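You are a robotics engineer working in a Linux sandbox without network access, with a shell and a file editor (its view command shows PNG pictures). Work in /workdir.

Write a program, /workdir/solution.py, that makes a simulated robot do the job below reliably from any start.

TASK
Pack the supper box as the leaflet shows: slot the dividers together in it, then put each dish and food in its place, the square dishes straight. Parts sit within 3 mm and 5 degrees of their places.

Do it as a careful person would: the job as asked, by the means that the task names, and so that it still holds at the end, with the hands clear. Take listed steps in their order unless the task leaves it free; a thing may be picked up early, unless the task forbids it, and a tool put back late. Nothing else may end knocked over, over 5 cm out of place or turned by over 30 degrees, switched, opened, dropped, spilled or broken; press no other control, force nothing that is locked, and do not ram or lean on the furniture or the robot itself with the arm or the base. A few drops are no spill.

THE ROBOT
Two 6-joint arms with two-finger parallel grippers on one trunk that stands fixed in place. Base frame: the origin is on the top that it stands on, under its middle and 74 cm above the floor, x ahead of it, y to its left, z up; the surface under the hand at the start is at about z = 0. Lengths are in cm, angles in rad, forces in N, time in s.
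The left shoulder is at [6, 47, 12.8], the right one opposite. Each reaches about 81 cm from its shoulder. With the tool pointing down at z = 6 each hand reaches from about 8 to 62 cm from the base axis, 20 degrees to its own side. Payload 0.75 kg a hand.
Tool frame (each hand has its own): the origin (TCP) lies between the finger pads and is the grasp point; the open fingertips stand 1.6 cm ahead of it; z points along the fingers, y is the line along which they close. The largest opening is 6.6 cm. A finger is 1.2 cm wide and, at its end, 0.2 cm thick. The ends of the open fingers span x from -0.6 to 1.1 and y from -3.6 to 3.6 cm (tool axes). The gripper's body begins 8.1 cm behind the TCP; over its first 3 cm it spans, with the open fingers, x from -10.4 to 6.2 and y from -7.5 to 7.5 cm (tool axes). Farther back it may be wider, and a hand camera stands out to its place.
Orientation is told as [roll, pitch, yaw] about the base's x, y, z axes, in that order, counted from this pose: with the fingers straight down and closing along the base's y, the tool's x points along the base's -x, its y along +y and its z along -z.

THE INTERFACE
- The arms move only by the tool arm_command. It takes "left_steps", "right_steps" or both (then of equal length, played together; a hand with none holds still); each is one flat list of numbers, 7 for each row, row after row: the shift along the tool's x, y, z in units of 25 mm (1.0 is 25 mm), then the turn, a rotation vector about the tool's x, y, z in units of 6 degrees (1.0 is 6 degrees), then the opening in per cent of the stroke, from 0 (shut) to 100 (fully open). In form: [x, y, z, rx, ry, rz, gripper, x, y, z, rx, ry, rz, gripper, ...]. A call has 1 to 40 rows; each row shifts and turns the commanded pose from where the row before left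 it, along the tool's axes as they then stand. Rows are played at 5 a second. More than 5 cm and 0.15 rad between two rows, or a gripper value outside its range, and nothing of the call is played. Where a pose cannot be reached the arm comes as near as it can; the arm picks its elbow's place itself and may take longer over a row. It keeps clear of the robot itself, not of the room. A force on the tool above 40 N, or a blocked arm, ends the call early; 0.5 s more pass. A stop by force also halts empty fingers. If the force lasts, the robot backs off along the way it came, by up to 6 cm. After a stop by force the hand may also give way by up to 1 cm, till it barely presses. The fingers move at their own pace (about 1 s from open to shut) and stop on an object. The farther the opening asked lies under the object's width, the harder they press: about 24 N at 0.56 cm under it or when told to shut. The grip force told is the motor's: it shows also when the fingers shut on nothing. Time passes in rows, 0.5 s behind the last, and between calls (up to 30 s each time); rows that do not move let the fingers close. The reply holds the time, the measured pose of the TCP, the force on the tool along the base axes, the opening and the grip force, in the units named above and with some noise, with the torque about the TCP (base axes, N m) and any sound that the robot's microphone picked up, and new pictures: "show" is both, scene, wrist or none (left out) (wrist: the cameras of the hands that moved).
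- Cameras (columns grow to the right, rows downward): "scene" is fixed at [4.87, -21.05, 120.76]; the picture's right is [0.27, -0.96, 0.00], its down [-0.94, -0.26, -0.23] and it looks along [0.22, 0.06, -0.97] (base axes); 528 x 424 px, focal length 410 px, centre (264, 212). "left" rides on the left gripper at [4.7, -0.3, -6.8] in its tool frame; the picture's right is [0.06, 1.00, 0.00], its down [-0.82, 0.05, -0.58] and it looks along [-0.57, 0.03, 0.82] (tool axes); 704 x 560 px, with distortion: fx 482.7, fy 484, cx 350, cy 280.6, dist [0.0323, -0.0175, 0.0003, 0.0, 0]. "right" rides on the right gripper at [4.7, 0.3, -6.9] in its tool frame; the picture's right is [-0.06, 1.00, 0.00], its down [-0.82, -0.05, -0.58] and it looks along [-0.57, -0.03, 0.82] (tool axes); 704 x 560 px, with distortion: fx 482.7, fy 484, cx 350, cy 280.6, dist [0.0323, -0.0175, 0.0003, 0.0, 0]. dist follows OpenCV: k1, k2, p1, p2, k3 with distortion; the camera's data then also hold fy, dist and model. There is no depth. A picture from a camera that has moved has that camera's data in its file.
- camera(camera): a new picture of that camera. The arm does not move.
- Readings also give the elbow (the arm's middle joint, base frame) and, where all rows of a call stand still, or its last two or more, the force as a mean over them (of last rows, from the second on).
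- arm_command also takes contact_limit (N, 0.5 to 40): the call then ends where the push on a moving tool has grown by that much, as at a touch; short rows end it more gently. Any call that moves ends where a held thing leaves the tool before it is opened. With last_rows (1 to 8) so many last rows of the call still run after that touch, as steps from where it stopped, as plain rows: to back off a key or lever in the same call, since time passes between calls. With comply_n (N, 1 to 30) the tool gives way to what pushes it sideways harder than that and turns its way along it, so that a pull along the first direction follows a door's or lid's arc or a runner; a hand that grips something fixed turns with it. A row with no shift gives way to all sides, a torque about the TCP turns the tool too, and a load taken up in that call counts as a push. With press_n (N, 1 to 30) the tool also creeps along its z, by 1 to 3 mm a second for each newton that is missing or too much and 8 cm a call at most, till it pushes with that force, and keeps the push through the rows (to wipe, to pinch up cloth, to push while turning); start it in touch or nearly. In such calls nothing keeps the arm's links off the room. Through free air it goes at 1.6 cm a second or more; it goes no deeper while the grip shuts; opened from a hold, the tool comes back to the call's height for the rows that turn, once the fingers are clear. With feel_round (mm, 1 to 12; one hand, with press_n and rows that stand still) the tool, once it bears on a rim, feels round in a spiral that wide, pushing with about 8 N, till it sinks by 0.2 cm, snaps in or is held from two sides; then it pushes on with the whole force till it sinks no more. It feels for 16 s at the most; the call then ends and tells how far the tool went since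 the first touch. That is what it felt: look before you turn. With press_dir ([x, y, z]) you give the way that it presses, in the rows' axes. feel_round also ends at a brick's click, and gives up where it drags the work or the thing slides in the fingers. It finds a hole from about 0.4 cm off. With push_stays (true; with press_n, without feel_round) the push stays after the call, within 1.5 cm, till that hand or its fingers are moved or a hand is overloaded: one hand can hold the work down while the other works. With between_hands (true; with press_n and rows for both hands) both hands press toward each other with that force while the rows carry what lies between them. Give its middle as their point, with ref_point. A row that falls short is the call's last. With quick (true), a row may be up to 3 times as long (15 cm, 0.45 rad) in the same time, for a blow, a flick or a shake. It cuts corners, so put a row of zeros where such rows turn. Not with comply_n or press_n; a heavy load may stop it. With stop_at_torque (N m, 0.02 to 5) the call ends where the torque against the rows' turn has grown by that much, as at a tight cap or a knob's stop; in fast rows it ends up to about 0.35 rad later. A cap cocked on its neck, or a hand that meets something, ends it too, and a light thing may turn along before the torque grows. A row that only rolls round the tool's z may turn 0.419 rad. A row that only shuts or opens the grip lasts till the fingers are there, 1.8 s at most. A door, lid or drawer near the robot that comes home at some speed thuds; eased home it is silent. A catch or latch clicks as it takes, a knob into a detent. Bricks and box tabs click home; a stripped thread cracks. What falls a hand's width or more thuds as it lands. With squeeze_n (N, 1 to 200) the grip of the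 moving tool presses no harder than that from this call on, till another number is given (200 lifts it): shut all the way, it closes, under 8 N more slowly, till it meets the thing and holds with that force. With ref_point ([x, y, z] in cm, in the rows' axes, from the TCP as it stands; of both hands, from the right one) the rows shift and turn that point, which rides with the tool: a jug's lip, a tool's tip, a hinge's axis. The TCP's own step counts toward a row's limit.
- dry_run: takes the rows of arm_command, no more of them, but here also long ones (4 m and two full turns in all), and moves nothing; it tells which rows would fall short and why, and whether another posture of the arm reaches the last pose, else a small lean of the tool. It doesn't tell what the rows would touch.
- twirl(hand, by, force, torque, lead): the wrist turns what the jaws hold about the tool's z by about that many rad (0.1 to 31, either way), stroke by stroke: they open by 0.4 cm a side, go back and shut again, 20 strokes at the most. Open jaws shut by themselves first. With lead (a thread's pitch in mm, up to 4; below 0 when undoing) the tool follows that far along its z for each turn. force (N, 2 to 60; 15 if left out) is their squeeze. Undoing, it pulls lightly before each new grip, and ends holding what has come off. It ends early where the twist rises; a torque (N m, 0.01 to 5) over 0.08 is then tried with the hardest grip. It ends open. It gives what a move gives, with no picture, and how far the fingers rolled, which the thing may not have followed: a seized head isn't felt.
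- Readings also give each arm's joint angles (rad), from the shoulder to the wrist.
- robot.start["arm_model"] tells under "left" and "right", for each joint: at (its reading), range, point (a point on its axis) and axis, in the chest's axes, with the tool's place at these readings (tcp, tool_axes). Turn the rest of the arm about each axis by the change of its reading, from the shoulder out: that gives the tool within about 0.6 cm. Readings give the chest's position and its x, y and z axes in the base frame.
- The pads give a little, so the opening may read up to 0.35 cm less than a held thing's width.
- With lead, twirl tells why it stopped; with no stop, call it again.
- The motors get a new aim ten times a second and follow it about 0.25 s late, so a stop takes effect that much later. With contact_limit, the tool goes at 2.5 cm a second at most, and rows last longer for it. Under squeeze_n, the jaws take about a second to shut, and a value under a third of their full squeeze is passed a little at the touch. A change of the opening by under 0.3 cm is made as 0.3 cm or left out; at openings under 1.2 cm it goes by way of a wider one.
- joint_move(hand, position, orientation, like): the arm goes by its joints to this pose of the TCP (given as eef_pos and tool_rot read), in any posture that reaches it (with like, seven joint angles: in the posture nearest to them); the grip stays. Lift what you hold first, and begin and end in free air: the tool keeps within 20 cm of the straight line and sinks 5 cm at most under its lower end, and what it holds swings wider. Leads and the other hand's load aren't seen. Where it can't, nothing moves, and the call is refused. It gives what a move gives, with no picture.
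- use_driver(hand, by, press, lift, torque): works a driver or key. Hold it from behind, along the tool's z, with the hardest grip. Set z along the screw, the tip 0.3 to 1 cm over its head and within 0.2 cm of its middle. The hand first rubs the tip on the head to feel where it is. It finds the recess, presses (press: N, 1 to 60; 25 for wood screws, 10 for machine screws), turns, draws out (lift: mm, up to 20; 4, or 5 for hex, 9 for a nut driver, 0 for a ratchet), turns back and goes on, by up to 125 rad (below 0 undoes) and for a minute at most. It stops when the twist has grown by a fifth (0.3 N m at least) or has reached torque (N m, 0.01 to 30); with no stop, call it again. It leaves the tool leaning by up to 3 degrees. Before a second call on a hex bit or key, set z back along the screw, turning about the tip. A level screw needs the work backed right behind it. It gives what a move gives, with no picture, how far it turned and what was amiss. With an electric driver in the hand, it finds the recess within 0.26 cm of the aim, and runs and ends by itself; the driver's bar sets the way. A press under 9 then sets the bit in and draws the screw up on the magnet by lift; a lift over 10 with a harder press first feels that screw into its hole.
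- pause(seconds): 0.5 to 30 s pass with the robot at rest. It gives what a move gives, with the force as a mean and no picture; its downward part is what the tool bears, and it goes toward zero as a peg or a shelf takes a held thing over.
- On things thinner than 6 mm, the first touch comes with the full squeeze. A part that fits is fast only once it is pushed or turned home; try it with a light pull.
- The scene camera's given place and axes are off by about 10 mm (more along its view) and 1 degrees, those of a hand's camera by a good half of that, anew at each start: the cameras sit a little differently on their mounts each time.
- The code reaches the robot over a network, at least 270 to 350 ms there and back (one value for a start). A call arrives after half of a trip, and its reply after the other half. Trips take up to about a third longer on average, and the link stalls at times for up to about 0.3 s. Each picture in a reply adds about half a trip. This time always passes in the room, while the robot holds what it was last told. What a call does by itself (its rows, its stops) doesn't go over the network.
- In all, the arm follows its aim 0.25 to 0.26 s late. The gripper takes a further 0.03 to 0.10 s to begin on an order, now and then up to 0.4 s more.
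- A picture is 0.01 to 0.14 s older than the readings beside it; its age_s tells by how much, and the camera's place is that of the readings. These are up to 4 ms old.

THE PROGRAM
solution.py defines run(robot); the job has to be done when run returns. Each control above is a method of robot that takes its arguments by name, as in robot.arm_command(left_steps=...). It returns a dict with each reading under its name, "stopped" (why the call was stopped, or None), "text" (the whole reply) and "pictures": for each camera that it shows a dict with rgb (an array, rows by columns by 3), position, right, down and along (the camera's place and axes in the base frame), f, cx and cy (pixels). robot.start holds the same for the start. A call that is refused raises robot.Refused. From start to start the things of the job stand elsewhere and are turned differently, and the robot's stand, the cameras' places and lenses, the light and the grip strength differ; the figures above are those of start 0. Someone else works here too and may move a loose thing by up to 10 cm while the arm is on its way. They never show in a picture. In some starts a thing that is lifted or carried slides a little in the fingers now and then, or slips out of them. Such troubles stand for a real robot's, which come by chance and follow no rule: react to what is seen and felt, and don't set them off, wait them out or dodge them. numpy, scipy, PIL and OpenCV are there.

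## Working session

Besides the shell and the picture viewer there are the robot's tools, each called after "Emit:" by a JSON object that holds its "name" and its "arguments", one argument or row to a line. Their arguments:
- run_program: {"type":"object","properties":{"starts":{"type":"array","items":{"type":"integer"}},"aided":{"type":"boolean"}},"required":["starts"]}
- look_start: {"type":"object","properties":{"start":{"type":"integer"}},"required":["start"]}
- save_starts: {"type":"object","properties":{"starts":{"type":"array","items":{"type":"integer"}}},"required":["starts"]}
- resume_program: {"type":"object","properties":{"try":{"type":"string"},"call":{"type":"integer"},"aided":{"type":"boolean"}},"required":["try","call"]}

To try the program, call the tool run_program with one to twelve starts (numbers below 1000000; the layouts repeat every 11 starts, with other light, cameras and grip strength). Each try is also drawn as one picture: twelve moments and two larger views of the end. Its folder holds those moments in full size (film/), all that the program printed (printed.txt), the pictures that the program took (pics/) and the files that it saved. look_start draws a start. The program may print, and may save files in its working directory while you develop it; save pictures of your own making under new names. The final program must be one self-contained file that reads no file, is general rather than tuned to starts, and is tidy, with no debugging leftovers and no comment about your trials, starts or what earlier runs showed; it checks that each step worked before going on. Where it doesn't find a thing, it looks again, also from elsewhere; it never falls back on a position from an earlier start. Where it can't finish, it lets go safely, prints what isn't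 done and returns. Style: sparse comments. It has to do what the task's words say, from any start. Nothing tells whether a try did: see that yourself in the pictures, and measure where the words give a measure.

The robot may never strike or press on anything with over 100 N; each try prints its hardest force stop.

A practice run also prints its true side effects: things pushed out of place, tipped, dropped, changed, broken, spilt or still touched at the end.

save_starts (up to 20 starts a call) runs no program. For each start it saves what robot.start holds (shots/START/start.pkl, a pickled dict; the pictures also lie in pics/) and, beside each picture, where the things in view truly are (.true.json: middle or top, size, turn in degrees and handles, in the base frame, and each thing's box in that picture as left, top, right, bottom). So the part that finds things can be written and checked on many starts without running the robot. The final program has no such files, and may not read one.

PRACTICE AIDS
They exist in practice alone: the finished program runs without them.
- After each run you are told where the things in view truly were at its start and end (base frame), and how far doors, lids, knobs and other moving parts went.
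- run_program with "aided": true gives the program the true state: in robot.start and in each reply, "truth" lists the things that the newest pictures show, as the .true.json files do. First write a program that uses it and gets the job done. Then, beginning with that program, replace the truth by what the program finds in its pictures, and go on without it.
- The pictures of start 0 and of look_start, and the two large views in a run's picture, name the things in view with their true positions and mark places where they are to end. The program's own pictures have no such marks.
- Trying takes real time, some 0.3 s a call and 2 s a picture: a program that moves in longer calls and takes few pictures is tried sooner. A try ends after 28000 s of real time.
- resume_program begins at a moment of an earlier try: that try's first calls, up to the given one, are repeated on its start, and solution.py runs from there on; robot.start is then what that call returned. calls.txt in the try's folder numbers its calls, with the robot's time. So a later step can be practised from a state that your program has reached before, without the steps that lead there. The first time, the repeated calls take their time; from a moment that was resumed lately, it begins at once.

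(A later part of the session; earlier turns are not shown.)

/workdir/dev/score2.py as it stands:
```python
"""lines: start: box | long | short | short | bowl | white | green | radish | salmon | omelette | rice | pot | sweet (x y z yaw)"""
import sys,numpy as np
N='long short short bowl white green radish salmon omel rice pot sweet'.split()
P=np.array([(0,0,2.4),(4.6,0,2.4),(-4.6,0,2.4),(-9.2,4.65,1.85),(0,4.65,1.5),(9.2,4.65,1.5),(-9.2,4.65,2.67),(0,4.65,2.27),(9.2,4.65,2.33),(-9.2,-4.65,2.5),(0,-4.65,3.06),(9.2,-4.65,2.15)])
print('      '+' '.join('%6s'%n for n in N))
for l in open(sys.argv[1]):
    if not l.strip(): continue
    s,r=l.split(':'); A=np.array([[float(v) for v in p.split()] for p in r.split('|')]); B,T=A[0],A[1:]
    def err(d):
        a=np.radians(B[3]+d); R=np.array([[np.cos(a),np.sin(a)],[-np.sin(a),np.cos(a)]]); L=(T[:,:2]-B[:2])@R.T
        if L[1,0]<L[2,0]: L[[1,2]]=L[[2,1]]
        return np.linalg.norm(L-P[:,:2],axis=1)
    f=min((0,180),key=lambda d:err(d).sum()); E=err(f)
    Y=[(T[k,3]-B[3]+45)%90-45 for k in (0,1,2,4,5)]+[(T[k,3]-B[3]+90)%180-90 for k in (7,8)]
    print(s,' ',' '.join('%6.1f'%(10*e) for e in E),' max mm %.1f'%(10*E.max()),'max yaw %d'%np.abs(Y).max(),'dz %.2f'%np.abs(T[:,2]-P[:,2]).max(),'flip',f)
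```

Emit:
{"name": "run_program", "arguments": {
  "starts": [141,151,152,153,154,155,156,157,158,159,160,161],
  "aided": false
}}

```text
start 141: the program ran to its end; ended at 2124 s after 859 calls; force stops 0; side effects: none; picture: runs/067_start141/film.png
truly, at the start (base frame, cm): lacquer supper box middle [38.1, 1.9, 2.2], turned -177.0 degrees; long divider middle [53.2, 34.9, 2.4], turned -86.0 degrees; short divider middle [44.3, 34.3, 2.4], turned -86.0 degrees; short divider middle [48.8, 34.6, 2.4], turned -86.0 degrees; little blue bowl middle [28.6, 18.1, 1.3], turned -42.0 degrees; square white dish middle [22.9, 30.3, 0.9], turned -29.0 degrees; square green dish middle [25.0, 46.6, 0.9], turned -127.0 degrees; simmered radish round middle [23.9, -37.1, 1.6], turned -108.0 degrees; grilled salmon piece middle [49.9, -16.1, 1.2], turned -88.0 degrees; rolled omelette slice middle [33.9, -19.6, 2.1], turned 43.0 degrees; moulded rice cake middle [42.9, -25.1, 3.1], turned 123.0 degrees; lidded soy pot middle [52.4, -29.3, 2.5], turned -108.0 degrees; pink bean sweet middle [31.2, -45.0, 2.8], turned -31.0 degrees; food board middle [37.4, -33.1, 0.6], turned -91.0 degrees; divider rack middle [48.8, 34.6, 0.8], turned -86.0 degrees; leaflet middle [68.2, 0.2, 13.3], turned -94.0 degrees
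truly, at the end (base frame, cm): lacquer supper box middle [38.2, 2.0, 2.2], turned -176.0 degrees; long divider middle [38.2, 1.9, 2.4], turned 4.0 degrees; short divider middle [42.7, 2.3, 2.4], turned 94.0 degrees; short divider middle [33.6, 1.7, 2.4], turned -86.0 degrees; little blue bowl middle [28.8, 6.0, 1.9], turned -135.0 degrees; square white dish middle [37.9, 6.6, 1.5], turned -176.0 degrees; square green dish middle [47.0, 7.1, 1.5], turned 3.0 degrees; simmered radish round middle [28.8, 6.0, 2.7], turned 29.0 degrees; grilled salmon piece middle [38.1, 6.6, 2.3], turned 5.0 degrees; rolled omelette slice middle [47.0, 7.2, 2.3], turned -175.0 degrees; moulded rice cake middle [29.3, -3.3, 2.5], turned -122.0 degrees; lidded soy pot middle [38.4, -2.7, 3.1], turned 0.0 degrees; pink bean sweet middle [47.6, -2.0, 2.2], turned 115.0 degrees; food board middle [37.4, -33.1, 0.6], turned -91.0 degrees; divider rack middle [48.6, 34.6, 0.8], turned -86.0 degrees
The supper box is packed.

start 151: the program ran to its end; ended at 1865 s after 768 calls; force stops 0; side effects: none; picture: runs/067_start151/film.png
truly, at the start (base frame, cm): lacquer supper box middle [23.1, 7.2, 2.2], turned -7.0 degrees; long divider middle [51.1, 29.6, 2.4], turned -89.0 degrees; short divider middle [42.2, 29.5, 2.4], turned -89.0 degrees; short divider middle [46.7, 29.5, 2.4], turned -89.0 degrees; little blue bowl middle [30.1, 25.1, 1.3], turned 2.0 degrees; square white dish middle [15.8, 30.5, 0.9], turned -146.0 degrees; square green dish middle [23.6, 40.2, 0.9], turned -71.0 degrees; simmered radish round middle [45.3, -29.5, 1.6], turned 108.0 degrees; grilled salmon piece middle [49.0, -6.1, 1.2], turned -166.0 degrees; rolled omelette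 slice middle [20.4, -15.7, 1.2], turned -51.0 degrees; moulded rice cake middle [39.8, -17.9, 3.1], turned 25.0 degrees; lidded soy pot middle [38.7, -28.6, 3.7], turned 100.0 degrees; pink bean sweet middle [20.0, -36.3, 1.6], turned -29.0 degrees; food board middle [32.4, -26.0, 0.6], turned -90.0 degrees; divider rack middle [46.7, 29.5, 0.8], turned -89.0 degrees; leaflet middle [66.0, 7.0, 13.3], turned -90.0 degrees
truly, at the end (base frame, cm): lacquer supper box middle [23.0, 7.3, 2.2], turned -6.0 degrees; long divider middle [23.1, 7.3, 2.4], turned 174.0 degrees; short divider middle [27.6, 6.8, 2.5], turned 84.0 degrees; short divider middle [18.5, 7.8, 2.4], turned 84.0 degrees; little blue bowl middle [14.4, 12.9, 1.9], turned -19.0 degrees; square white dish middle [23.5, 11.8, 1.5], turned -96.0 degrees; square green dish middle [32.7, 10.8, 1.5], turned -97.0 degrees; simmered radish round middle [14.4, 12.9, 2.7], turned -137.0 degrees; grilled salmon piece middle [23.6, 11.8, 2.3], turned -5.0 degrees; rolled omelette slice middle [32.7, 10.8, 2.3], turned -5.0 degrees; moulded rice cake middle [13.4, 3.7, 2.5], turned 72.0 degrees; lidded soy pot middle [22.6, 2.7, 3.1], turned 48.0 degrees; pink bean sweet middle [31.8, 1.6, 2.2], turned 77.0 degrees; food board middle [32.4, -26.0, 0.6], turned -90.0 degrees; divider rack middle [46.6, 29.5, 0.8], turned -89.0 degrees; rice vinegar bottle middle [68.9, -45.0, 10.0], turned -99.0 degrees
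The supper box is packed.

start 152: the program ran to its end; ended at 2130 s after 864 calls; force stops 0; side effects: none; picture: runs/067_start152/film.png
truly, at the start (base frame, cm): lacquer supper box middle [38.1, 1.9, 2.2], turned -177.0 degrees; long divider middle [53.2, 34.9, 2.4], turned -86.0 degrees; short divider middle [44.3, 34.4, 2.4], turned -86.0 degrees; short divider middle [48.7, 34.6, 2.4], turned -86.0 degrees; little blue bowl middle [28.6, 18.2, 1.3], turned -42.0 degrees; square white dish middle [22.9, 30.3, 0.9], turned -29.0 degrees; square green dish middle [25.0, 46.6, 0.9], turned -127.0 degrees; simmered radish round middle [23.9, -37.1, 1.6], turned -108.0 degrees; grilled salmon piece middle [49.9, -16.1, 1.2], turned -88.0 degrees; rolled omelette slice middle [33.9, -19.6, 2.1], turned 43.0 degrees; moulded rice cake middle [42.9, -25.1, 3.1], turned 123.0 degrees; lidded soy pot middle [52.4, -29.3, 2.5], turned -108.0 degrees; pink bean sweet middle [31.3, -45.0, 2.8], turned -31.0 degrees; food board middle [37.4, -33.1, 0.6], turned -91.0 degrees; divider rack middle [48.7, 34.6, 0.8], turned -86.0 degrees; leaflet middle [68.2, 0.2, 13.3], turned -94.0 degrees
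truly, at the end (base frame, cm): lacquer supper box middle [38.2, 2.0, 2.2], turned -177.0 degrees; long divider middle [38.2, 2.0, 2.4], turned 3.0 degrees; short divider middle [42.7, 2.2, 2.4], turned 93.0 degrees; short divider middle [33.6, 1.8, 2.4], turned -87.0 degrees; little blue bowl middle [28.8, 6.1, 1.9], turned -134.0 degrees; square white dish middle [38.0, 6.7, 1.5], turned -177.0 degrees; square green dish middle [47.1, 7.1, 1.5], turned 93.0 degrees; simmered radish round middle [28.7, 6.1, 2.7], turned 153.0 degrees; grilled salmon piece middle [38.0, 6.6, 2.3], turned -177.0 degrees; rolled omelette slice middle [47.2, 7.1, 2.3], turned -177.0 degrees; moulded rice cake middle [29.2, -3.2, 2.5], turned 55.0 degrees; lidded soy pot middle [38.4, -2.7, 3.1], turned -118.0 degrees; pink bean sweet middle [47.4, -2.2, 2.2], turned -92.0 degrees; food board middle [37.4, -33.1, 0.6], turned -91.0 degrees; divider rack middle [48.9, 34.6, 0.8], turned -87.0 degrees
Packing the blue bowl: the left arm was stopped (stopped in row 7 (left hand): the held thing left the tool; the commanded pose is now the measured one).
Packing the blue bowl: the blue bowl was not gripped well.
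The supper box is packed.

start 153: the program ran to its end; ended at 1885 s after 763 calls; force stops 0; side effects: none; picture: runs/067_start153/film.png
truly, at the start (base frame, cm): lacquer supper box middle [31.5, -14.6, 2.2], turned -32.0 degrees; long divider middle [43.3, 16.6, 2.4], turned -105.0 degrees; short divider middle [34.6, 18.9, 2.4], turned -105.0 degrees; short divider middle [38.9, 17.7, 2.4], turned -105.0 degrees; little blue bowl middle [20.8, 6.9, 1.3], turned 92.0 degrees; square white dish middle [14.1, 25.8, 0.9], turned 133.0 degrees; square green dish middle [61.6, 13.2, 0.9], turned 110.0 degrees; simmered radish round middle [53.8, -39.3, 1.6], turned 3.0 degrees; grilled salmon piece middle [53.1, -19.1, 1.2], turned 175.0 degrees; rolled omelette slice middle [24.3, -34.1, 1.2], turned 177.0 degrees; moulded rice cake middle [29.8, -49.8, 3.1], turned -72.0 degrees; lidded soy pot middle [37.6, -45.6, 3.7], turned -126.0 degrees; pink bean sweet middle [23.8, -41.0, 1.6], turned -24.0 degrees; divider rack middle [38.9, 17.7, 0.8], turned -105.0 degrees; food board middle [38.0, -47.0, 0.6], turned -90.0 degrees; leaflet middle [67.9, -17.7, 13.3], turned -87.0 degrees
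truly, at the end (base frame, cm): lacquer supper box middle [31.5, -14.5, 2.2], turned -32.0 degrees; long divider middle [31.5, -14.5, 2.4], turned -32.0 degrees; short divider middle [27.6, -12.1, 2.4], turned -122.0 degrees; short divider middle [35.3, -17.0, 2.4], turned 58.0 degrees; little blue bowl middle [36.8, -23.3, 1.9], turned -15.0 degrees; square white dish middle [29.0, -18.4, 1.5], turned 148.0 degrees; square green dish middle [21.2, -13.4, 1.5], turned 148.0 degrees; simmered radish round middle [36.7, -23.3, 2.7], turned 54.0 degrees; grilled salmon piece middle [29.0, -18.4, 2.3], turned 147.0 degrees; rolled omelette slice middle [21.3, -13.5, 2.3], turned 149.0 degrees; moulded rice cake middle [41.8, -15.6, 2.5], turned 91.0 degrees; lidded soy pot middle [34.0, -10.6, 3.1], turned -111.0 degrees; pink bean sweet middle [26.2, -5.6, 2.2], turned -84.0 degrees; food board middle [38.0, -47.0, 0.6], turned -90.0 degrees; divider rack middle [39.3, 17.6, 0.8], turned -105.0 degrees
The supper box is packed.

start 154: the program ran to its end; ended at 90 s after 52 calls; force stops 0; side effects: none; picture: runs/067_start154/film.png
truly, at the start (base frame, cm): lacquer supper box middle [37.7, -15.2, 2.2], turned -67.0 degrees; long divider middle [43.3, 18.2, 2.4], turned -99.0 degrees; short divider middle [34.5, 19.6, 2.4], turned -99.0 degrees; short divider middle [38.9, 18.9, 2.4], turned -99.0 degrees; little blue bowl middle [11.2, 3.5, 1.3], turned -157.0 degrees; square white dish middle [3.3, 16.6, 0.9], turned 41.0 degrees; square green dish middle [17.5, 17.6, 0.9], turned -172.0 degrees; simmered radish round middle [49.9, -35.9, 1.6], turned -104.0 degrees; grilled salmon piece middle [47.9, -42.1, 1.2], turned 10.0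 degrees; rolled omelette slice middle [29.3, -63.6, 1.2], turned 1.0 degrees; moulded rice cake middle [20.5, -58.0, 1.9], turned 84.0 degrees; lidded soy pot middle [35.1, -45.0, 3.7], turned 158.0 degrees; pink bean sweet middle [42.5, -61.2, 1.6], turned -164.0 degrees; food board middle [32.4, -46.0, 0.6], turned -90.0 degrees; divider rack middle [38.9, 18.9, 0.8], turned -99.0 degrees; leaflet middle [65.6, -13.1, 13.3], turned -90.0 degrees
truly, at the end (base frame, cm): lacquer supper box middle [37.7, -15.2, 2.2], turned -67.0 degrees; long divider middle [43.3, 18.2, 2.4], turned -99.0 degrees; short divider middle [34.5, 19.6, 2.4], turned -99.0 degrees; short divider middle [38.9, 18.9, 2.4], turned -99.0 degrees; little blue bowl middle [11.2, 3.5, 1.3], turned -157.0 degrees; square white dish middle [3.3, 16.6, 0.9], turned 41.0 degrees; square green dish middle [17.5, 17.6, 0.9], turned -172.0 degrees; simmered radish round middle [49.9, -35.9, 1.6], turned -104.0 degrees; grilled salmon piece middle [47.9, -42.1, 1.2], turned 10.0 degrees; rolled omelette slice middle [29.3, -63.6, 1.2], turned 1.0 degrees; moulded rice cake middle [20.5, -58.0, 1.9], turned 84.0 degrees; lidded soy pot middle [35.1, -45.0, 3.7], turned 158.0 degrees; pink bean sweet middle [42.5, -61.2, 1.6], turned -164.0 degrees; food board middle [32.4, -46.0, 0.6], turned -90.0 degrees; divider rack middle [38.9, 18.9, 0.8], turned -99.0 degrees
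alibrating: the left arm was stopped (out of reach).
Looking round: the left arm was stopped (out of reach).
Looking round: the left arm was stopped (out of reach).
Looking round: the left arm was stopped (out of reach).
Looking round: the left arm was stopped (out of reach).
Looking round: the left arm was stopped (out of reach).
Looking round: the left arm was stopped (out of reach).
Looking round: the left arm was stopped (out of reach).
Looking round: the left arm was stopped (out of reach).
Looking round: the left arm was stopped (out of reach).
Looking round: the left arm was stopped (out of reach).
Looking round: the left arm was stopped (out of reach).
Looking round: the left arm was stopped (out of reach).
Calibrating: the left arm was stopped (out of reach).
Looking round: the left arm was stopped (out of reach).
Looking round: the left arm was stopped (out of reach).
Looking round: the left arm was stopped (out of reach).
Looking round: the left arm was stopped (out of reach).
Looking round: the left arm was stopped (out of reach).
Looking round: the left arm was stopped (out of reach).
Looking round: the left arm was stopped (out of reach).
Looking round: the left arm was stopped (out of reach).
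Looking round: the left arm was stopped (out of reach).
Looking round: the left arm was stopped (out of reach).
Looking round: the left arm was stopped (out of reach).
Looking round: the left arm was stopped (out of reach).
Calibrating: the left arm was stopped (out of reach).
Looking round: the left arm was stopped (out of reach).
Looking round: the left arm was stopped (out of reach).
Looking round: the left arm was stopped (out of reach).
Looking round: the left arm was stopped (out of reach).
Looking round: the left arm was stopped (out of reach).
Looking round: the left arm was stopped (out of reach).
Looking round: the left arm was stopped (out of reach).
Looking round: the left arm was stopped (out of reach).
Looking round: the left arm was stopped (out of reach).
Looking round: the left arm was stopped (out of reach).
Looking round: the left arm was stopped (out of reach).
Looking round: the left arm was stopped (out of reach).
Calibrating: the left arm was stopped (out of reach).
Giving up: the arms could not be calibrated. Not in place: long divider, short divider, short divider, green dish, white dish, blue bowl, omelette, salmon, radish, bean sweet, soy pot, rice cake
The left arm is not folded away: the left arm was stopped (out of reach).

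start 155: the program ran to its end; ended at 2110 s after 829 calls; force stops 0; side effects: none; picture: runs/067_start155/film.png
truly, at the start (base frame, cm): lacquer supper box middle [41.9, 1.3, 2.2], turned 91.0 degrees; long divider middle [49.5, 31.8, 2.4], turned -110.0 degrees; short divider middle [41.0, 34.8, 2.4], turned -110.0 degrees; short divider middle [45.3, 33.3, 2.4], turned -110.0 degrees; little blue bowl middle [24.5, 20.1, 1.3], turned 7.0 degrees; square white dish middle [11.6, 18.5, 0.9], turned 17.0 degrees; square green dish middle [19.0, 37.7, 0.9], turned -124.0 degrees; simmered radish round middle [41.7, -46.1, 1.6], turned 33.0 degrees; grilled salmon piece middle [26.3, -26.1, 1.2], turned 135.0 degrees; rolled omelette slice middle [49.4, -29.5, 1.2], turned -7.0 degrees; moulded rice cake middle [25.2, -42.6, 1.9], turned -141.0 degrees; lidded soy pot middle [33.3, -21.4, 3.7], turned 54.0 degrees; pink bean sweet middle [24.8, -34.1, 1.6], turned 8.0 degrees; divider rack middle [45.3, 33.3, 0.8], turned -110.0 degrees; food board middle [37.4, -31.0, 0.6], turned -90.0 degrees; leaflet middle [67.0, 5.3, 13.3], turned -91.0 degrees
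truly, at the end (base frame, cm): lacquer supper box middle [41.9, 1.3, 2.2], turned 91.0 degrees; long divider middle [41.9, 1.3, 2.4], turned -89.0 degrees; short divider middle [41.9, 5.8, 2.4], turned 1.0 degrees; short divider middle [42.0, -3.3, 2.4], turned -179.0 degrees; little blue bowl middle [37.4, -7.9, 1.9], turned -28.0 degrees; square white dish middle [37.2, 1.3, 1.5], turned 91.0 degrees; square green dish middle [37.0, 10.5, 1.5], turned 91.0 degrees; simmered radish round middle [37.4, -7.9, 2.7], turned -107.0 degrees; grilled salmon piece middle [37.2, 1.2, 2.3], turned 91.0 degrees; rolled omelette slice middle [37.0, 10.4, 2.3], turned -89.0 degrees; moulded rice cake middle [46.7, -7.8, 2.5], turned 144.0 degrees; lidded soy pot middle [46.6, 1.2, 3.1], turned 7.0 degrees; pink bean sweet middle [46.5, 10.7, 2.2], turned -16.0 degrees; food board middle [37.4, -31.0, 0.6], turned -90.0 degrees; divider rack middle [45.2, 33.3, 0.8], turned -110.0 degrees
The supper box is packed.

start 156: the program ran to its end; ended at 1909 s after 774 calls; force stops 0; side effects: none; picture: runs/067_start156/film.png
truly, at the start (base frame, cm): lacquer supper box middle [26.3, -14.7, 2.2], turned 177.0 degrees; long divider middle [47.5, 14.8, 2.4], turned -109.0 degrees; short divider middle [39.0, 17.7, 2.4], turned -109.0 degrees; short divider middle [43.3, 16.2, 2.4], turned -109.0 degrees; little blue bowl middle [12.7, 27.1, 1.3], turned -144.0 degrees; square white dish middle [28.1, 7.2, 0.9], turned 108.0 degrees; square green dish middle [12.4, 6.3, 0.9], turned 88.0 degrees; simmered radish round middle [20.9, -49.3, 1.6], turned -160.0 degrees; grilled salmon piece middle [49.4, -37.3, 1.2], turned 175.0 degrees; rolled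 omelette slice middle [45.2, -27.6, 1.2], turned -174.0 degrees; moulded rice cake middle [44.9, -55.5, 1.9], turned -159.0 degrees; pink bean sweet middle [15.8, -36.0, 1.6], turned -152.0 degrees; divider rack middle [43.3, 16.2, 0.8], turned -109.0 degrees; food board middle [33.2, -44.8, 0.6], turned -91.0 degrees; leaflet middle [65.2, -13.3, 13.3], turned -93.0 degrees
truly, at the end (base frame, cm): lacquer supper box middle [26.3, -14.2, 2.2], turned 177.0 degrees; long divider middle [26.4, -14.2, 2.4], turned 177.0 degrees; short divider middle [30.9, -14.5, 2.4], turned 87.0 degrees; short divider middle [21.8, -14.0, 2.4], turned -93.0 degrees; little blue bowl middle [17.5, -9.1, 1.9], turned 112.0 degrees; square white dish middle [26.6, -9.7, 1.5], turned -93.0 degrees; square green dish middle [35.8, -10.2, 1.5], turned -93.0 degrees; simmered radish round middle [17.5, -9.0, 2.7], turned 139.0 degrees; grilled salmon piece middle [26.6, -9.6, 2.3], turned -4.0 degrees; rolled omelette slice middle [35.7, -10.2, 2.3], turned 177.0 degrees; moulded rice cake middle [16.9, -18.4, 2.5], turned -95.0 degrees; lidded soy pot middle [26.1, -18.9, 3.1], turned -37.0 degrees; pink bean sweet middle [35.3, -19.4, 2.2], turned 135.0 degrees; food board middle [33.2, -44.8, 0.6], turned -91.0 degrees; divider rack middle [43.3, 16.2, 0.8], turned -109.0 degrees; pickled plums jar middle [68.9, 44.0, 4.3], turned -78.0 degrees
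Packing the green dish: the right arm was stopped (stopped in row 8 (right hand): the held thing left the tool; the commanded pose is now the measured one).
Packing the green dish: the green dish was not where it had been.
The supper box is packed.

start 157: the program ran to its end; ended at 2074 s after 842 calls; force stops 0; side effects: none; picture: runs/067_start157/film.png
truly, at the start (base frame, cm): lacquer supper box middle [26.9, -14.2, 2.2], turned 161.0 degrees; long divider middle [52.1, 16.0, 2.4], turned -96.0 degrees; short divider middle [43.2, 17.0, 2.4], turned -96.0 degrees; short divider middle [47.6, 16.5, 2.4], turned -96.0 degrees; little blue bowl middle [50.7, -5.7, 1.3], turned -124.0 degrees; square white dish middle [14.9, 10.7, 0.9], turned 180.0 degrees; simmered radish round middle [58.8, -54.8, 1.7], turned -72.0 degrees; grilled salmon piece middle [36.2, -46.2, 2.4], turned -37.0 degrees; rolled omelette slice middle [47.4, -63.1, 1.2], turned 33.0 degrees; moulded rice cake middle [24.6, -35.6, 1.9], turned 7.0 degrees; lidded soy pot middle [52.6, -33.9, 1.9], turned -73.0 degrees; pink bean sweet middle [48.5, -50.8, 2.8], turned 169.0 degrees; divider rack middle [47.6, 16.5, 0.8], turned -96.0 degrees; food board middle [43.5, -49.1, 0.6], turned -71.0 degrees; leaflet middle [69.0, -4.5, 13.3], turned -95.0 degrees
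truly, at the end (base frame, cm): lacquer supper box middle [26.8, -13.9, 2.2], turned 161.0 degrees; long divider middle [26.8, -13.9, 2.4], turned -19.0 degrees; short divider middle [22.4, -12.5, 2.4], turned -109.0 degrees; short divider middle [31.0, -15.4, 2.4], turned -109.0 degrees; little blue bowl middle [33.8, -21.3, 1.9], turned 127.0 degrees; square white dish middle [25.2, -18.3, 1.5], turned 71.0 degrees; square green dish middle [16.5, -15.2, 1.5], turned 161.0 degrees; simmered radish round middle [33.8, -21.3, 2.7], turned 128.0 degrees; grilled salmon piece middle [25.2, -18.2, 2.3], turned -18.0 degrees; rolled omelette slice middle [16.5, -15.3, 2.3], turned 160.0 degrees; moulded rice cake middle [37.0, -12.5, 2.5], turned 140.0 degrees; lidded soy pot middle [28.3, -9.5, 3.1], turned 1.0 degrees; pink bean sweet middle [19.6, -6.4, 2.2], turned 28.0 degrees; food board middle [43.5, -49.1, 0.6], turned -71.0 degrees; divider rack middle [47.3, 16.5, 0.8], turned -96.0 degrees
Packing the long divider: the left arm was stopped (stopped in row 2 (left hand): the held thing left the tool; the commanded pose is now the measured one).
Packing the white dish: the white dish was not where it had been.
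The supper box is packed.

start 158: the program ran to its end; ended at 2122 s after 838 calls; force stops 0; side effects: none; picture: runs/067_start158/film.png
truly, at the start (base frame, cm): lacquer supper box middle [27.1, -10.3, 2.2], turned 160.0 degrees; long divider middle [47.2, 20.6, 2.4], turned -92.0 degrees; short divider middle [38.2, 21.0, 2.4], turned -92.0 degrees; short divider middle [42.7, 20.8, 2.4], turned -92.0 degrees; little blue bowl middle [25.8, 11.0, 1.3], turned 110.0 degrees; square white dish middle [31.2, 27.2, 0.9], turned 177.0 degrees; square green dish middle [14.3, 31.2, 0.9], turned 169.0 degrees; simmered radish round middle [16.0, -37.5, 1.6], turned -15.0 degrees; grilled salmon piece middle [36.8, -41.4, 2.4], turned -146.0 degrees; rolled omelette slice middle [35.3, -58.1, 1.2], turned -173.0 degrees; moulded rice cake middle [42.7, -50.0, 2.6], turned -168.0 degrees; lidded soy pot middle [44.9, -36.1, 2.5], turned 78.0 degrees; pink bean sweet middle [18.4, -29.4, 1.6], turned 50.0 degrees; divider rack middle [42.7, 20.8, 0.8], turned -92.0 degrees; leaflet middle [60.7, -11.7, 13.3], turned -86.0 degrees; food board middle [32.4, -41.0, 0.6], turned -90.0 degrees
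truly, at the end (base frame, cm): lacquer supper box middle [27.1, -10.2, 2.2], turned 160.0 degrees; long divider middle [27.1, -10.2, 2.4], turned -20.0 degrees; short divider middle [22.8, -8.7, 2.4], turned -110.0 degrees; short divider middle [31.4, -11.8, 2.4], turned -110.0 degrees; little blue bowl middle [34.2, -17.9, 1.9], turned -33.0 degrees; square white dish middle [25.5, -14.5, 1.5], turned -110.0 degrees; square green dish middle [16.9, -11.4, 1.5], turned 70.0 degrees; simmered radish round middle [34.1, -17.8, 2.7], turned -171.0 degrees; grilled salmon piece middle [25.4, -14.5, 2.3], turned 161.0 degrees; rolled omelette slice middle [16.9, -11.4, 2.3], turned -20.0 degrees; moulded rice cake middle [37.3, -9.0, 2.5], turned 32.0 degrees; lidded soy pot middle [28.6, -5.9, 3.1], turned -42.0 degrees; pink bean sweet middle [20.0, -2.6, 2.2], turned -45.0 degrees; food board middle [32.4, -41.0, 0.6], turned -90.0 degrees; divider rack middle [42.8, 20.8, 0.8], turned -93.0 degrees; rice seasoning jar middle [67.7, 40.0, 4.8], turned -96.0 degrees
Packing the green dish: the left arm was stopped (stopped in row 5 (left hand): the held thing left the tool; the commanded pose is now the measured one).
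Packing the white dish: the left arm was stopped (stopped in row 1 (left hand): the held thing left the tool; the commanded pose is now the measured one).
Packing the white dish: the white dish was not where it had been.
Packing the bean sweet: the right arm was stopped (stopped in row 11 (right hand): the held thing left the tool; the commanded pose is now the measured one).
The supper box is packed.

start 159: the program ran to its end; ended at 1915 s after 799 calls; force stops 0; side effects: none; picture: runs/067_start159/film.png
truly, at the start (base frame, cm): lacquer supper box middle [30.0, -14.3, 2.2], turned -84.0 degrees; long divider middle [37.5, 15.8, 2.4], turned -107.0 degrees; short divider middle [28.9, 18.4, 2.4], turned -107.0 degrees; short divider middle [33.2, 17.1, 2.4], turned -107.0 degrees; little blue bowl middle [8.8, 6.1, 1.3], turned -67.0 degrees; square white dish middle [55.8, 8.6, 0.9], turned 78.0 degrees; square green dish middle [16.2, 19.7, 0.9], turned 14.0 degrees; simmered radish round middle [29.7, -62.3, 1.6], turned -46.0 degrees; grilled salmon piece middle [46.3, -20.6, 1.2], turned -51.0 degrees; rolled omelette slice middle [18.2, -33.1, 1.2], turned 30.0 degrees; moulded rice cake middle [45.9, -27.7, 1.9], turned 77.0 degrees; lidded soy pot middle [45.3, -36.4, 2.5], turned 134.0 degrees; pink bean sweet middle [18.7, -41.4, 1.6], turned -163.0 degrees; divider rack middle [33.2, 17.1, 0.8], turned -107.0 degrees; food board middle [32.4, -46.0, 0.6], turned -90.0 degrees; leaflet middle [63.4, -20.8, 13.3], turned -95.0 degrees
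truly, at the end (base frame, cm): lacquer supper box middle [30.1, -14.2, 2.2], turned -84.0 degrees; long divider middle [30.1, -14.2, 2.4], turned -84.0 degrees; short divider middle [29.5, -9.7, 2.4], turned -174.0 degrees; short divider middle [30.6, -18.7, 2.4], turned -173.0 degrees; little blue bowl middle [26.5, -23.8, 1.9], turned -35.0 degrees; square white dish middle [25.4, -14.6, 1.5], turned -84.0 degrees; square green dish middle [24.3, -5.6, 1.5], turned -84.0 degrees; simmered radish round middle [26.5, -23.8, 2.7], turned 131.0 degrees; grilled salmon piece middle [25.5, -14.7, 2.3], turned -84.0 degrees; rolled omelette slice middle [24.4, -5.6, 2.3], turned -84.0 degrees; moulded rice cake middle [35.7, -22.8, 2.5], turned 175.0 degrees; lidded soy pot middle [34.7, -13.6, 3.1], turned 129.0 degrees; pink bean sweet middle [33.6, -4.5, 2.2], turned -72.0 degrees; food board middle [32.4, -46.0, 0.6], turned -90.0 degrees; divider rack middle [33.2, 17.1, 0.8], turned -107.0 degrees
Packing the white dish: the white dish was not where it had been.
Packing the bean sweet: the right arm was stopped (stopped in row 10 (right hand): the held thing left the tool; the commanded pose is now the measured one).
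The supper box is packed.

start 160: the program ran to its end; ended at 1967 s after 785 calls; force stops 0; side effects: none; picture: runs/067_start160/film.png
truly, at the start (base frame, cm): lacquer supper box middle [35.4, -6.4, 2.2], turned -82.0 degrees; long divider middle [52.1, 21.4, 2.4], turned -80.0 degrees; short divider middle [43.3, 19.9, 2.4], turned -80.0 degrees; short divider middle [47.7, 20.6, 2.4], turned -80.0 degrees; square white dish middle [19.6, 14.8, 0.9], turned -82.0 degrees; square green dish middle [19.6, 33.4, 0.9], turned 29.0 degrees; simmered radish round middle [40.1, -56.7, 1.6], turned 143.0 degrees; grilled salmon piece middle [55.6, -14.4, 1.2], turned -62.0 degrees; rolled omelette slice middle [42.9, -30.6, 2.4], turned 16.0 degrees; moulded rice cake middle [21.5, -28.3, 1.9], turned 13.0 degrees; lidded soy pot middle [24.8, -51.3, 2.5], turned 36.0 degrees; pink bean sweet middle [50.0, -28.9, 1.6], turned 44.0 degrees; divider rack middle [47.7, 20.6, 0.8], turned -80.0 degrees; food board middle [37.4, -41.0, 0.6], turned -90.0 degrees; leaflet middle [70.2, -14.3, 13.3], turned -89.0 degrees
truly, at the end (base frame, cm): lacquer supper box middle [35.3, -6.3, 2.2], turned -82.0 degrees; long divider middle [35.3, -6.3, 2.4], turned -82.0 degrees; short divider middle [34.7, -1.8, 2.4], turned 8.0 degrees; short divider middle [35.9, -10.8, 2.4], turned -172.0 degrees; little blue bowl middle [32.0, -16.0, 1.9], turned 153.0 degrees; square white dish middle [30.8, -6.8, 1.5], turned -82.0 degrees; square green dish middle [29.5, 2.2, 1.5], turned 7.0 degrees; simmered radish round middle [31.9, -16.0, 2.7], turned -117.0 degrees; grilled salmon piece middle [30.9, -6.8, 2.3], turned 97.0 degrees; rolled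 omelette slice middle [29.5, 2.1, 2.3], turned 97.0 degrees; moulded rice cake middle [41.2, -14.8, 2.5], turned 169.0 degrees; lidded soy pot middle [39.9, -5.7, 3.1], turned -141.0 degrees; pink bean sweet middle [38.8, 3.4, 2.2], turned 175.0 degrees; food board middle [37.4, -41.0, 0.6], turned -90.0 degrees; divider rack middle [47.8, 20.6, 0.8], turned -80.0 degrees
The supper box is packed.

start 161: the program ran to its end; ended at 1899 s after 734 calls; force stops 0; side effects: none; picture: runs/067_start161/film.png
truly, at the start (base frame, cm): lacquer supper box middle [27.9, -10.2, 2.2], turned 74.0 degrees; long divider middle [50.3, 25.3, 2.4], turned -87.0 degrees; short divider middle [41.3, 24.8, 2.4], turned -87.0 degrees; short divider middle [45.8, 25.0, 2.4], turned -87.0 degrees; little blue bowl middle [50.1, -12.8, 1.3], turned -24.0 degrees; square white dish middle [67.9, 17.5, 0.9], turned 19.0 degrees; square green dish middle [14.1, 22.5, 0.9], turned 81.0 degrees; simmered radish round middle [26.1, -32.9, 1.6], turned -70.0 degrees; grilled salmon piece middle [54.5, -28.5, 1.2], turned 172.0 degrees; rolled omelette slice middle [33.8, -52.1, 2.4], turned 4.0 degrees; moulded rice cake middle [25.0, -51.9, 1.9], turned 127.0 degrees; lidded soy pot middle [51.4, -45.7, 2.5], turned -42.0 degrees; pink bean sweet middle [49.1, -36.5, 1.6], turned 12.0 degrees; food board middle [37.4, -41.0, 0.6], turned -90.0 degrees; divider rack middle [45.8, 25.0, 0.8], turned -87.0 degrees
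truly, at the end (base frame, cm): lacquer supper box middle [27.9, -9.9, 2.2], turned 74.0 degrees; long divider middle [27.9, -9.9, 2.4], turned -106.0 degrees; short divider middle [29.1, -5.6, 2.4], turned -16.0 degrees; short divider middle [26.7, -14.3, 2.4], turned -15.0 degrees; little blue bowl middle [21.0, -17.6, 1.9], turned -153.0 degrees; square white dish middle [23.3, -8.6, 1.5], turned -105.0 degrees; square green dish middle [25.8, 0.0, 1.5], turned -105.0 degrees; simmered radish round middle [21.1, -17.5, 2.7], turned 100.0 degrees; grilled salmon piece middle [23.5, -8.5, 2.3], turned 75.0 degrees; rolled omelette slice middle [25.9, 0.2, 2.3], turned 73.0 degrees; moulded rice cake middle [30.0, -20.1, 2.5], turned -74.0 degrees; lidded soy pot middle [32.3, -11.1, 3.1], turned -164.0 degrees; pink bean sweet middle [34.9, -2.3, 2.2], turned -108.0 degrees; food board middle [37.4, -41.0, 0.6], turned -90.0 degrees; divider rack middle [45.8, 25.0, 0.8], turned -87.0 degrees
The supper box is packed.
```

```bash
cd /workdir; cmp solution.py w/solution_066.py && echo same; cat > w/end067.txt <<'EOF'
141: 38.2 2.0 2.2 -176|38.2 1.9 2.4 4|42.7 2.3 2.4 94|33.6 1.7 2.4 -86|28.8 6.0 1.9 -135|37.9 6.6 1.5 -176|47.0 7.1 1.5 3|28.8 6.0 2.7 29|38.1 6.6 2.3 5|47.0 7.2 2.3 -175|29.3 -3.3 2.5 -122|38.4 -2.7 3.1 0|47.6 -2.0 2.2 115
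151: 23.0 7.3 2.2 -6|23.1 7.3 2.4 174|27.6 6.8 2.5 84|18.5 7.8 2.4 84|14.4 12.9 1.9 -19|23.5 11.8 1.5 -96|32.7 10.8 1.5 -97|14.4 12.9 2.7 -137|23.6 11.8 2.3 -5|32.7 10.8 2.3 -5|13.4 3.7 2.5 72|22.6 2.7 3.1 48|31.8 1.6 2.2 77
152: 38.2 2.0 2.2 -177|38.2 2.0 2.4 3|42.7 2.2 2.4 93|33.6 1.8 2.4 -87|28.8 6.1 1.9 -134|38.0 6.7 1.5 -177|47.1 7.1 1.5 93|28.7 6.1 2.7 153|38.0 6.6 2.3 -177|47.2 7.1 2.3 -177|29.2 -3.2 2.5 55|38.4 -2.7 3.1 -118|47.4 -2.2 2.2 -92
153: 31.5 -14.5 2.2 -32|31.5 -14.5 2.4 -32|27.6 -12.1 2.4 -122|35.3 -17.0 2.4 58|36.8 -23.3 1.9 -15|29.0 -18.4 1.5 148|21.2 -13.4 1.5 148|36.7 -23.3 2.7 54|29.0 -18.4 2.3 147|21.3 -13.5 2.3 149|41.8 -15.6 2.5 91|34.0 -10.6 3.1 -111|26.2 -5.6 2.2 -84
155: 41.9 1.3 2.2 91|41.9 1.3 2.4 -89|41.9 5.8 2.4 1|42.0 -3.3 2.4 -179|37.4 -7.9 1.9 -28|37.2 1.3 1.5 91|37.0 10.5 1.5 91|37.4 -7.9 2.7 -107|37.2 1.2 2.3 91|37.0 10.4 2.3 -89|46.7 -7.8 2.5 144|46.6 1.2 3.1 7|46.5 10.7 2.2 -16
156: 26.3 -14.2 2.2 177|26.4 -14.2 2.4 177|30.9 -14.5 2.4 87|21.8 -14.0 2.4 -93|17.5 -9.1 1.9 112|26.6 -9.7 1.5 -93|35.8 -10.2 1.5 -93|17.5 -9.0 2.7 139|26.6 -9.6 2.3 -4|35.7 -10.2 2.3 177|16.9 -18.4 2.5 -95|26.1 -18.9 3.1 -37|35.3 -19.4 2.2 135
157: 26.8 -13.9 2.2 161|26.8 -13.9 2.4 -19|22.4 -12.5 2.4 -109|31.0 -15.4 2.4 -109|33.8 -21.3 1.9 127|25.2 -18.3 1.5 71|16.5 -15.2 1.5 161|33.8 -21.3 2.7 128|25.2 -18.2 2.3 -18|16.5 -15.3 2.3 160|37.0 -12.5 2.5 140|28.3 -9.5 3.1 1|19.6 -6.4 2.2 28
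158: 27.1 -10.2 2.2 160|27.1 -10.2 2.4 -20|22.8 -8.7 2.4 -110|31.4 -11.8 2.4 -110|34.2 -17.9 1.9 -33|25.5 -14.5 1.5 -110|16.9 -11.4 1.5 70|34.1 -17.8 2.7 -171|25.4 -14.5 2.3 161|16.9 -11.4 2.3 -20|37.3 -9.0 2.5 32|28.6 -5.9 3.1 -42|20.0 -2.6 2.2 -45
159: 30.1 -14.2 2.2 -84|30.1 -14.2 2.4 -84|29.5 -9.7 2.4 -174|30.6 -18.7 2.4 -173|26.5 -23.8 1.9 -35|25.4 -14.6 1.5 -84|24.3 -5.6 1.5 -84|26.5 -23.8 2.7 131|25.5 -14.7 2.3 -84|24.4 -5.6 2.3 -84|35.7 -22.8 2.5 175|34.7 -13.6 3.1 129|33.6 -4.5 2.2 -72
160: 35.3 -6.3 2.2 -82|35.3 -6.3 2.4 -82|34.7 -1.8 2.4 8|35.9 -10.8 2.4 -172|32.0 -16.0 1.9 153|30.8 -6.8 1.5 -82|29.5 2.2 1.5 7|31.9 -16.0 2.7 -117|30.9 -6.8 2.3 97|29.5 2.1 2.3 97|41.2 -14.8 2.5 169|39.9 -5.7 3.1 -141|38.8 3.4 2.2 175
161: 27.9 -9.9 2.2 74|27.9 -9.9 2.4 -106|29.1 -5.6 2.4 -16|26.7 -14.3 2.4 -15|21.0 -17.6 1.9 -153|23.3 -8.6 1.5 -105|25.8 0.0 1.5 -105|21.1 -17.5 2.7 100|23.5 -8.5 2.3 75|25.9 0.2 2.3 73|30.0 -20.1 2.5 -74|32.3 -11.1 3.1 -164|34.9 -2.3 2.2 -108
EOF
python3 dev/score2.py w/end067.txt; ls runs/067_start154; head -c 1500 runs/067_start154/printed.txt; head -20 runs/067_start154/calls.txt | cut -c1-400
```

```text
same
        long  short  short   bowl  white  green radish salmon   omel   rice    pot  sweet
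141      1.0    0.9    0.2    1.0    0.5    1.9    1.0    2.3    1.0    0.5    1.4    1.0  max mm 2.3 max yaw 1 dz 0.05 flip 180
151      1.0    0.3    0.8    0.7    1.3    1.8    0.7    1.7    1.8    0.7    0.9    1.8  max mm 1.8 max yaw 1 dz 0.10 flip 0
152      0.0    1.0    0.4    0.7    0.7    0.5    0.9    0.6    0.6    0.9    0.7    2.3  max mm 2.3 max yaw 0 dz 0.05 flip 180
153      0.0    0.4    1.2    0.4    0.6    1.7    1.4    0.6    0.9    1.7    0.6    0.9  max mm 1.7 max yaw 1 dz 0.05 flip 180
155      0.0    1.3    0.2    0.8    1.0    1.2    0.8    0.5    0.9    0.2    1.9    1.6  max mm 1.9 max yaw 0 dz 0.05 flip 0
156      1.0    0.6    1.0    1.5    1.5    1.8    1.6    0.7    1.7    0.5    0.7    0.9  max mm 1.8 max yaw 1 dz 0.05 flip 180
157      0.0    1.1    1.5    1.9    0.9    1.3    1.9    1.3    0.9    0.1    0.1    1.1  max mm 1.9 max yaw 1 dz 0.05 flip 0
158      0.0    0.8    0.3    1.9    0.7    0.4    1.0    1.3    0.4    0.4    1.1    1.0  max mm 1.9 max yaw 1 dz 0.05 flip 0
159      0.0    1.4    0.8    0.7    1.1    2.2    0.7    0.3    1.3    0.7    1.2    1.8  max mm 2.2 max yaw 1 dz 0.05 flip 180
160      0.0    0.7    0.7    0.6    1.8    0.9    1.0    2.5    1.1    0.4    0.5    1.8  max mm 2.5 max yaw 1 dz 0.05 flip 180
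161      0.0    1.4    0.7    1.7    1.3    2.8    2.1    1.4    0.7    1.8    1.1    0.4  max mm 2.8 max yaw 1 dz 0.05 flip 0
calls.txt
film
film.png
pics
printed.txt
solution.py
Looking round: the left arm was stopped (stopped in row 11 (left hand): the arm was blocked; the commanded pose is now the measured one).
Looking round: the left arm was stopped (out of reach).
Looking round: the left arm was stopped (out of reach).
Looking round: the left arm was stopped (out of reach).
Looking round: the left arm was stopped (out of reach).
Looking round: the left arm was stopped (out of reach).
Looking round: the left arm was stopped (out of reach).
Looking round: the left arm was stopped (out of reach).
Calibrating: the left arm was stopped (out of reach).
Looking round: the left arm was stopped (out of reach).
Looking round: the left arm was stopped (out of reach).
Looking round: the left arm was stopped (out of reach).
Looking round: the left arm was stopped (out of reach).
Looking round: the left arm was stopped (out of reach).
Looking round: the left arm was stopped (out of reach).
Looking round: the left arm was stopped (out of reach).
Looking round: the left arm was stopped (out of reach).
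Looking round: the left arm was stopped (out of reach).
Looking round: the left arm was stopped (out of reach).
Looking round: the left arm was stopped (out of reach).
Looking round: the left arm was stopped (out of reach).
Calibrating: the left arm was stopped (out of reach).
Looking round: the left arm was stopped (out of reach).
Looking round: the left arm was stopped (out of reach).
Looking round: the left arm was stopped (out of reach).
Looking round: the lef1 1.6 s arm_command
2 5.4 s arm_command
3 6.4 s arm_command
4 10.7 s arm_command
5 12.2 s arm_command
6 13.7 s arm_command
7 15.2 s arm_command
8 17.2 s arm_command
9 18.6 s arm_command
10 20.2 s arm_command
11 21.7 s arm_command
12 23.2 s arm_command
13 25.1 s arm_command
14 27.0 s arm_command
15 28.5 s arm_command
16 30.0 s arm_command
17 32.2 s arm_command
18 33.6 s arm_command
19 35.3 s arm_command
20 36.8 s arm_command
```

View /workdir/runs/067_start154/film.png

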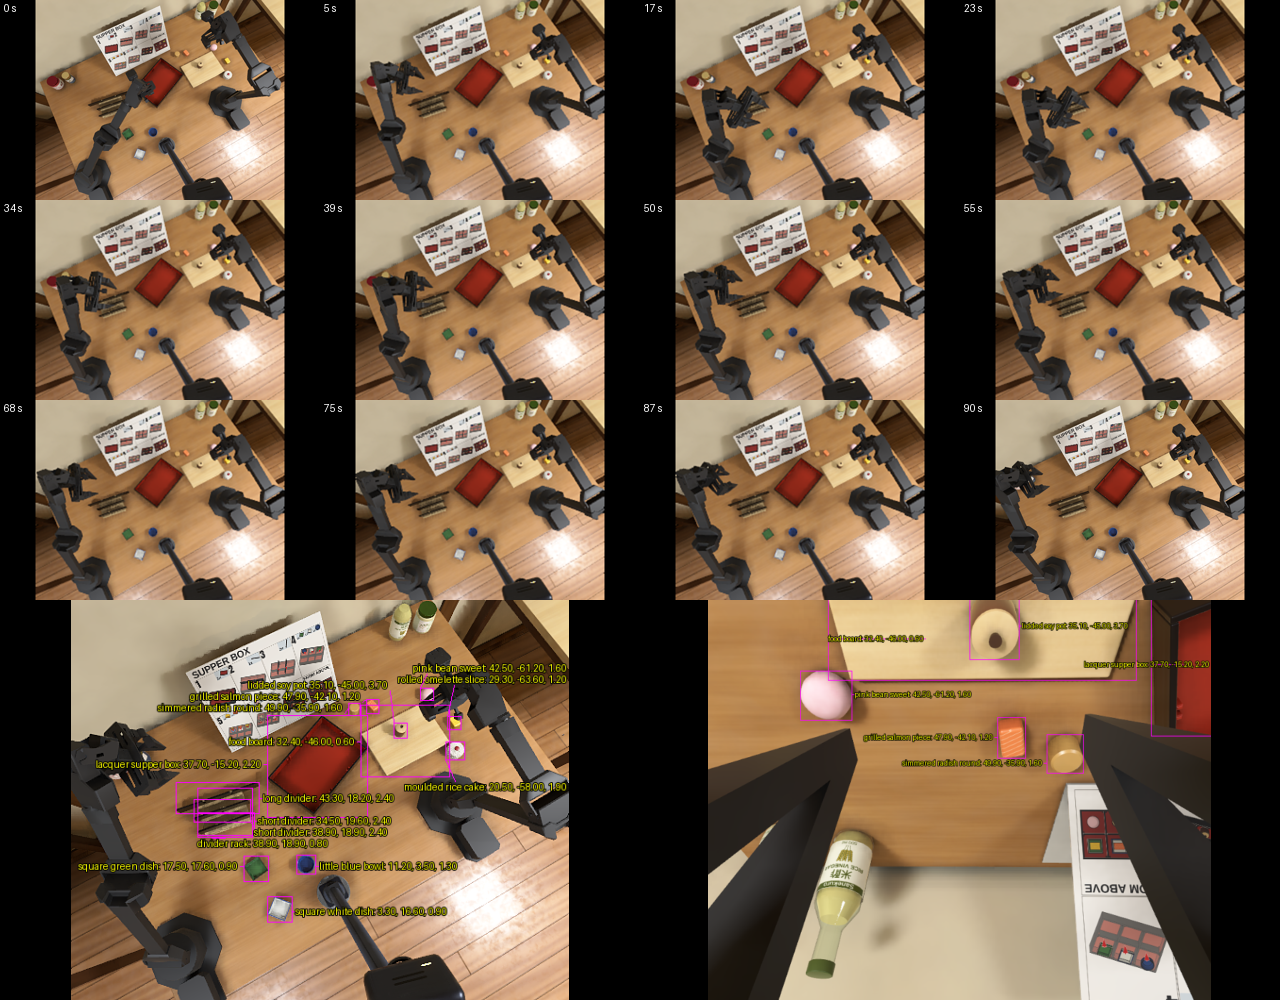

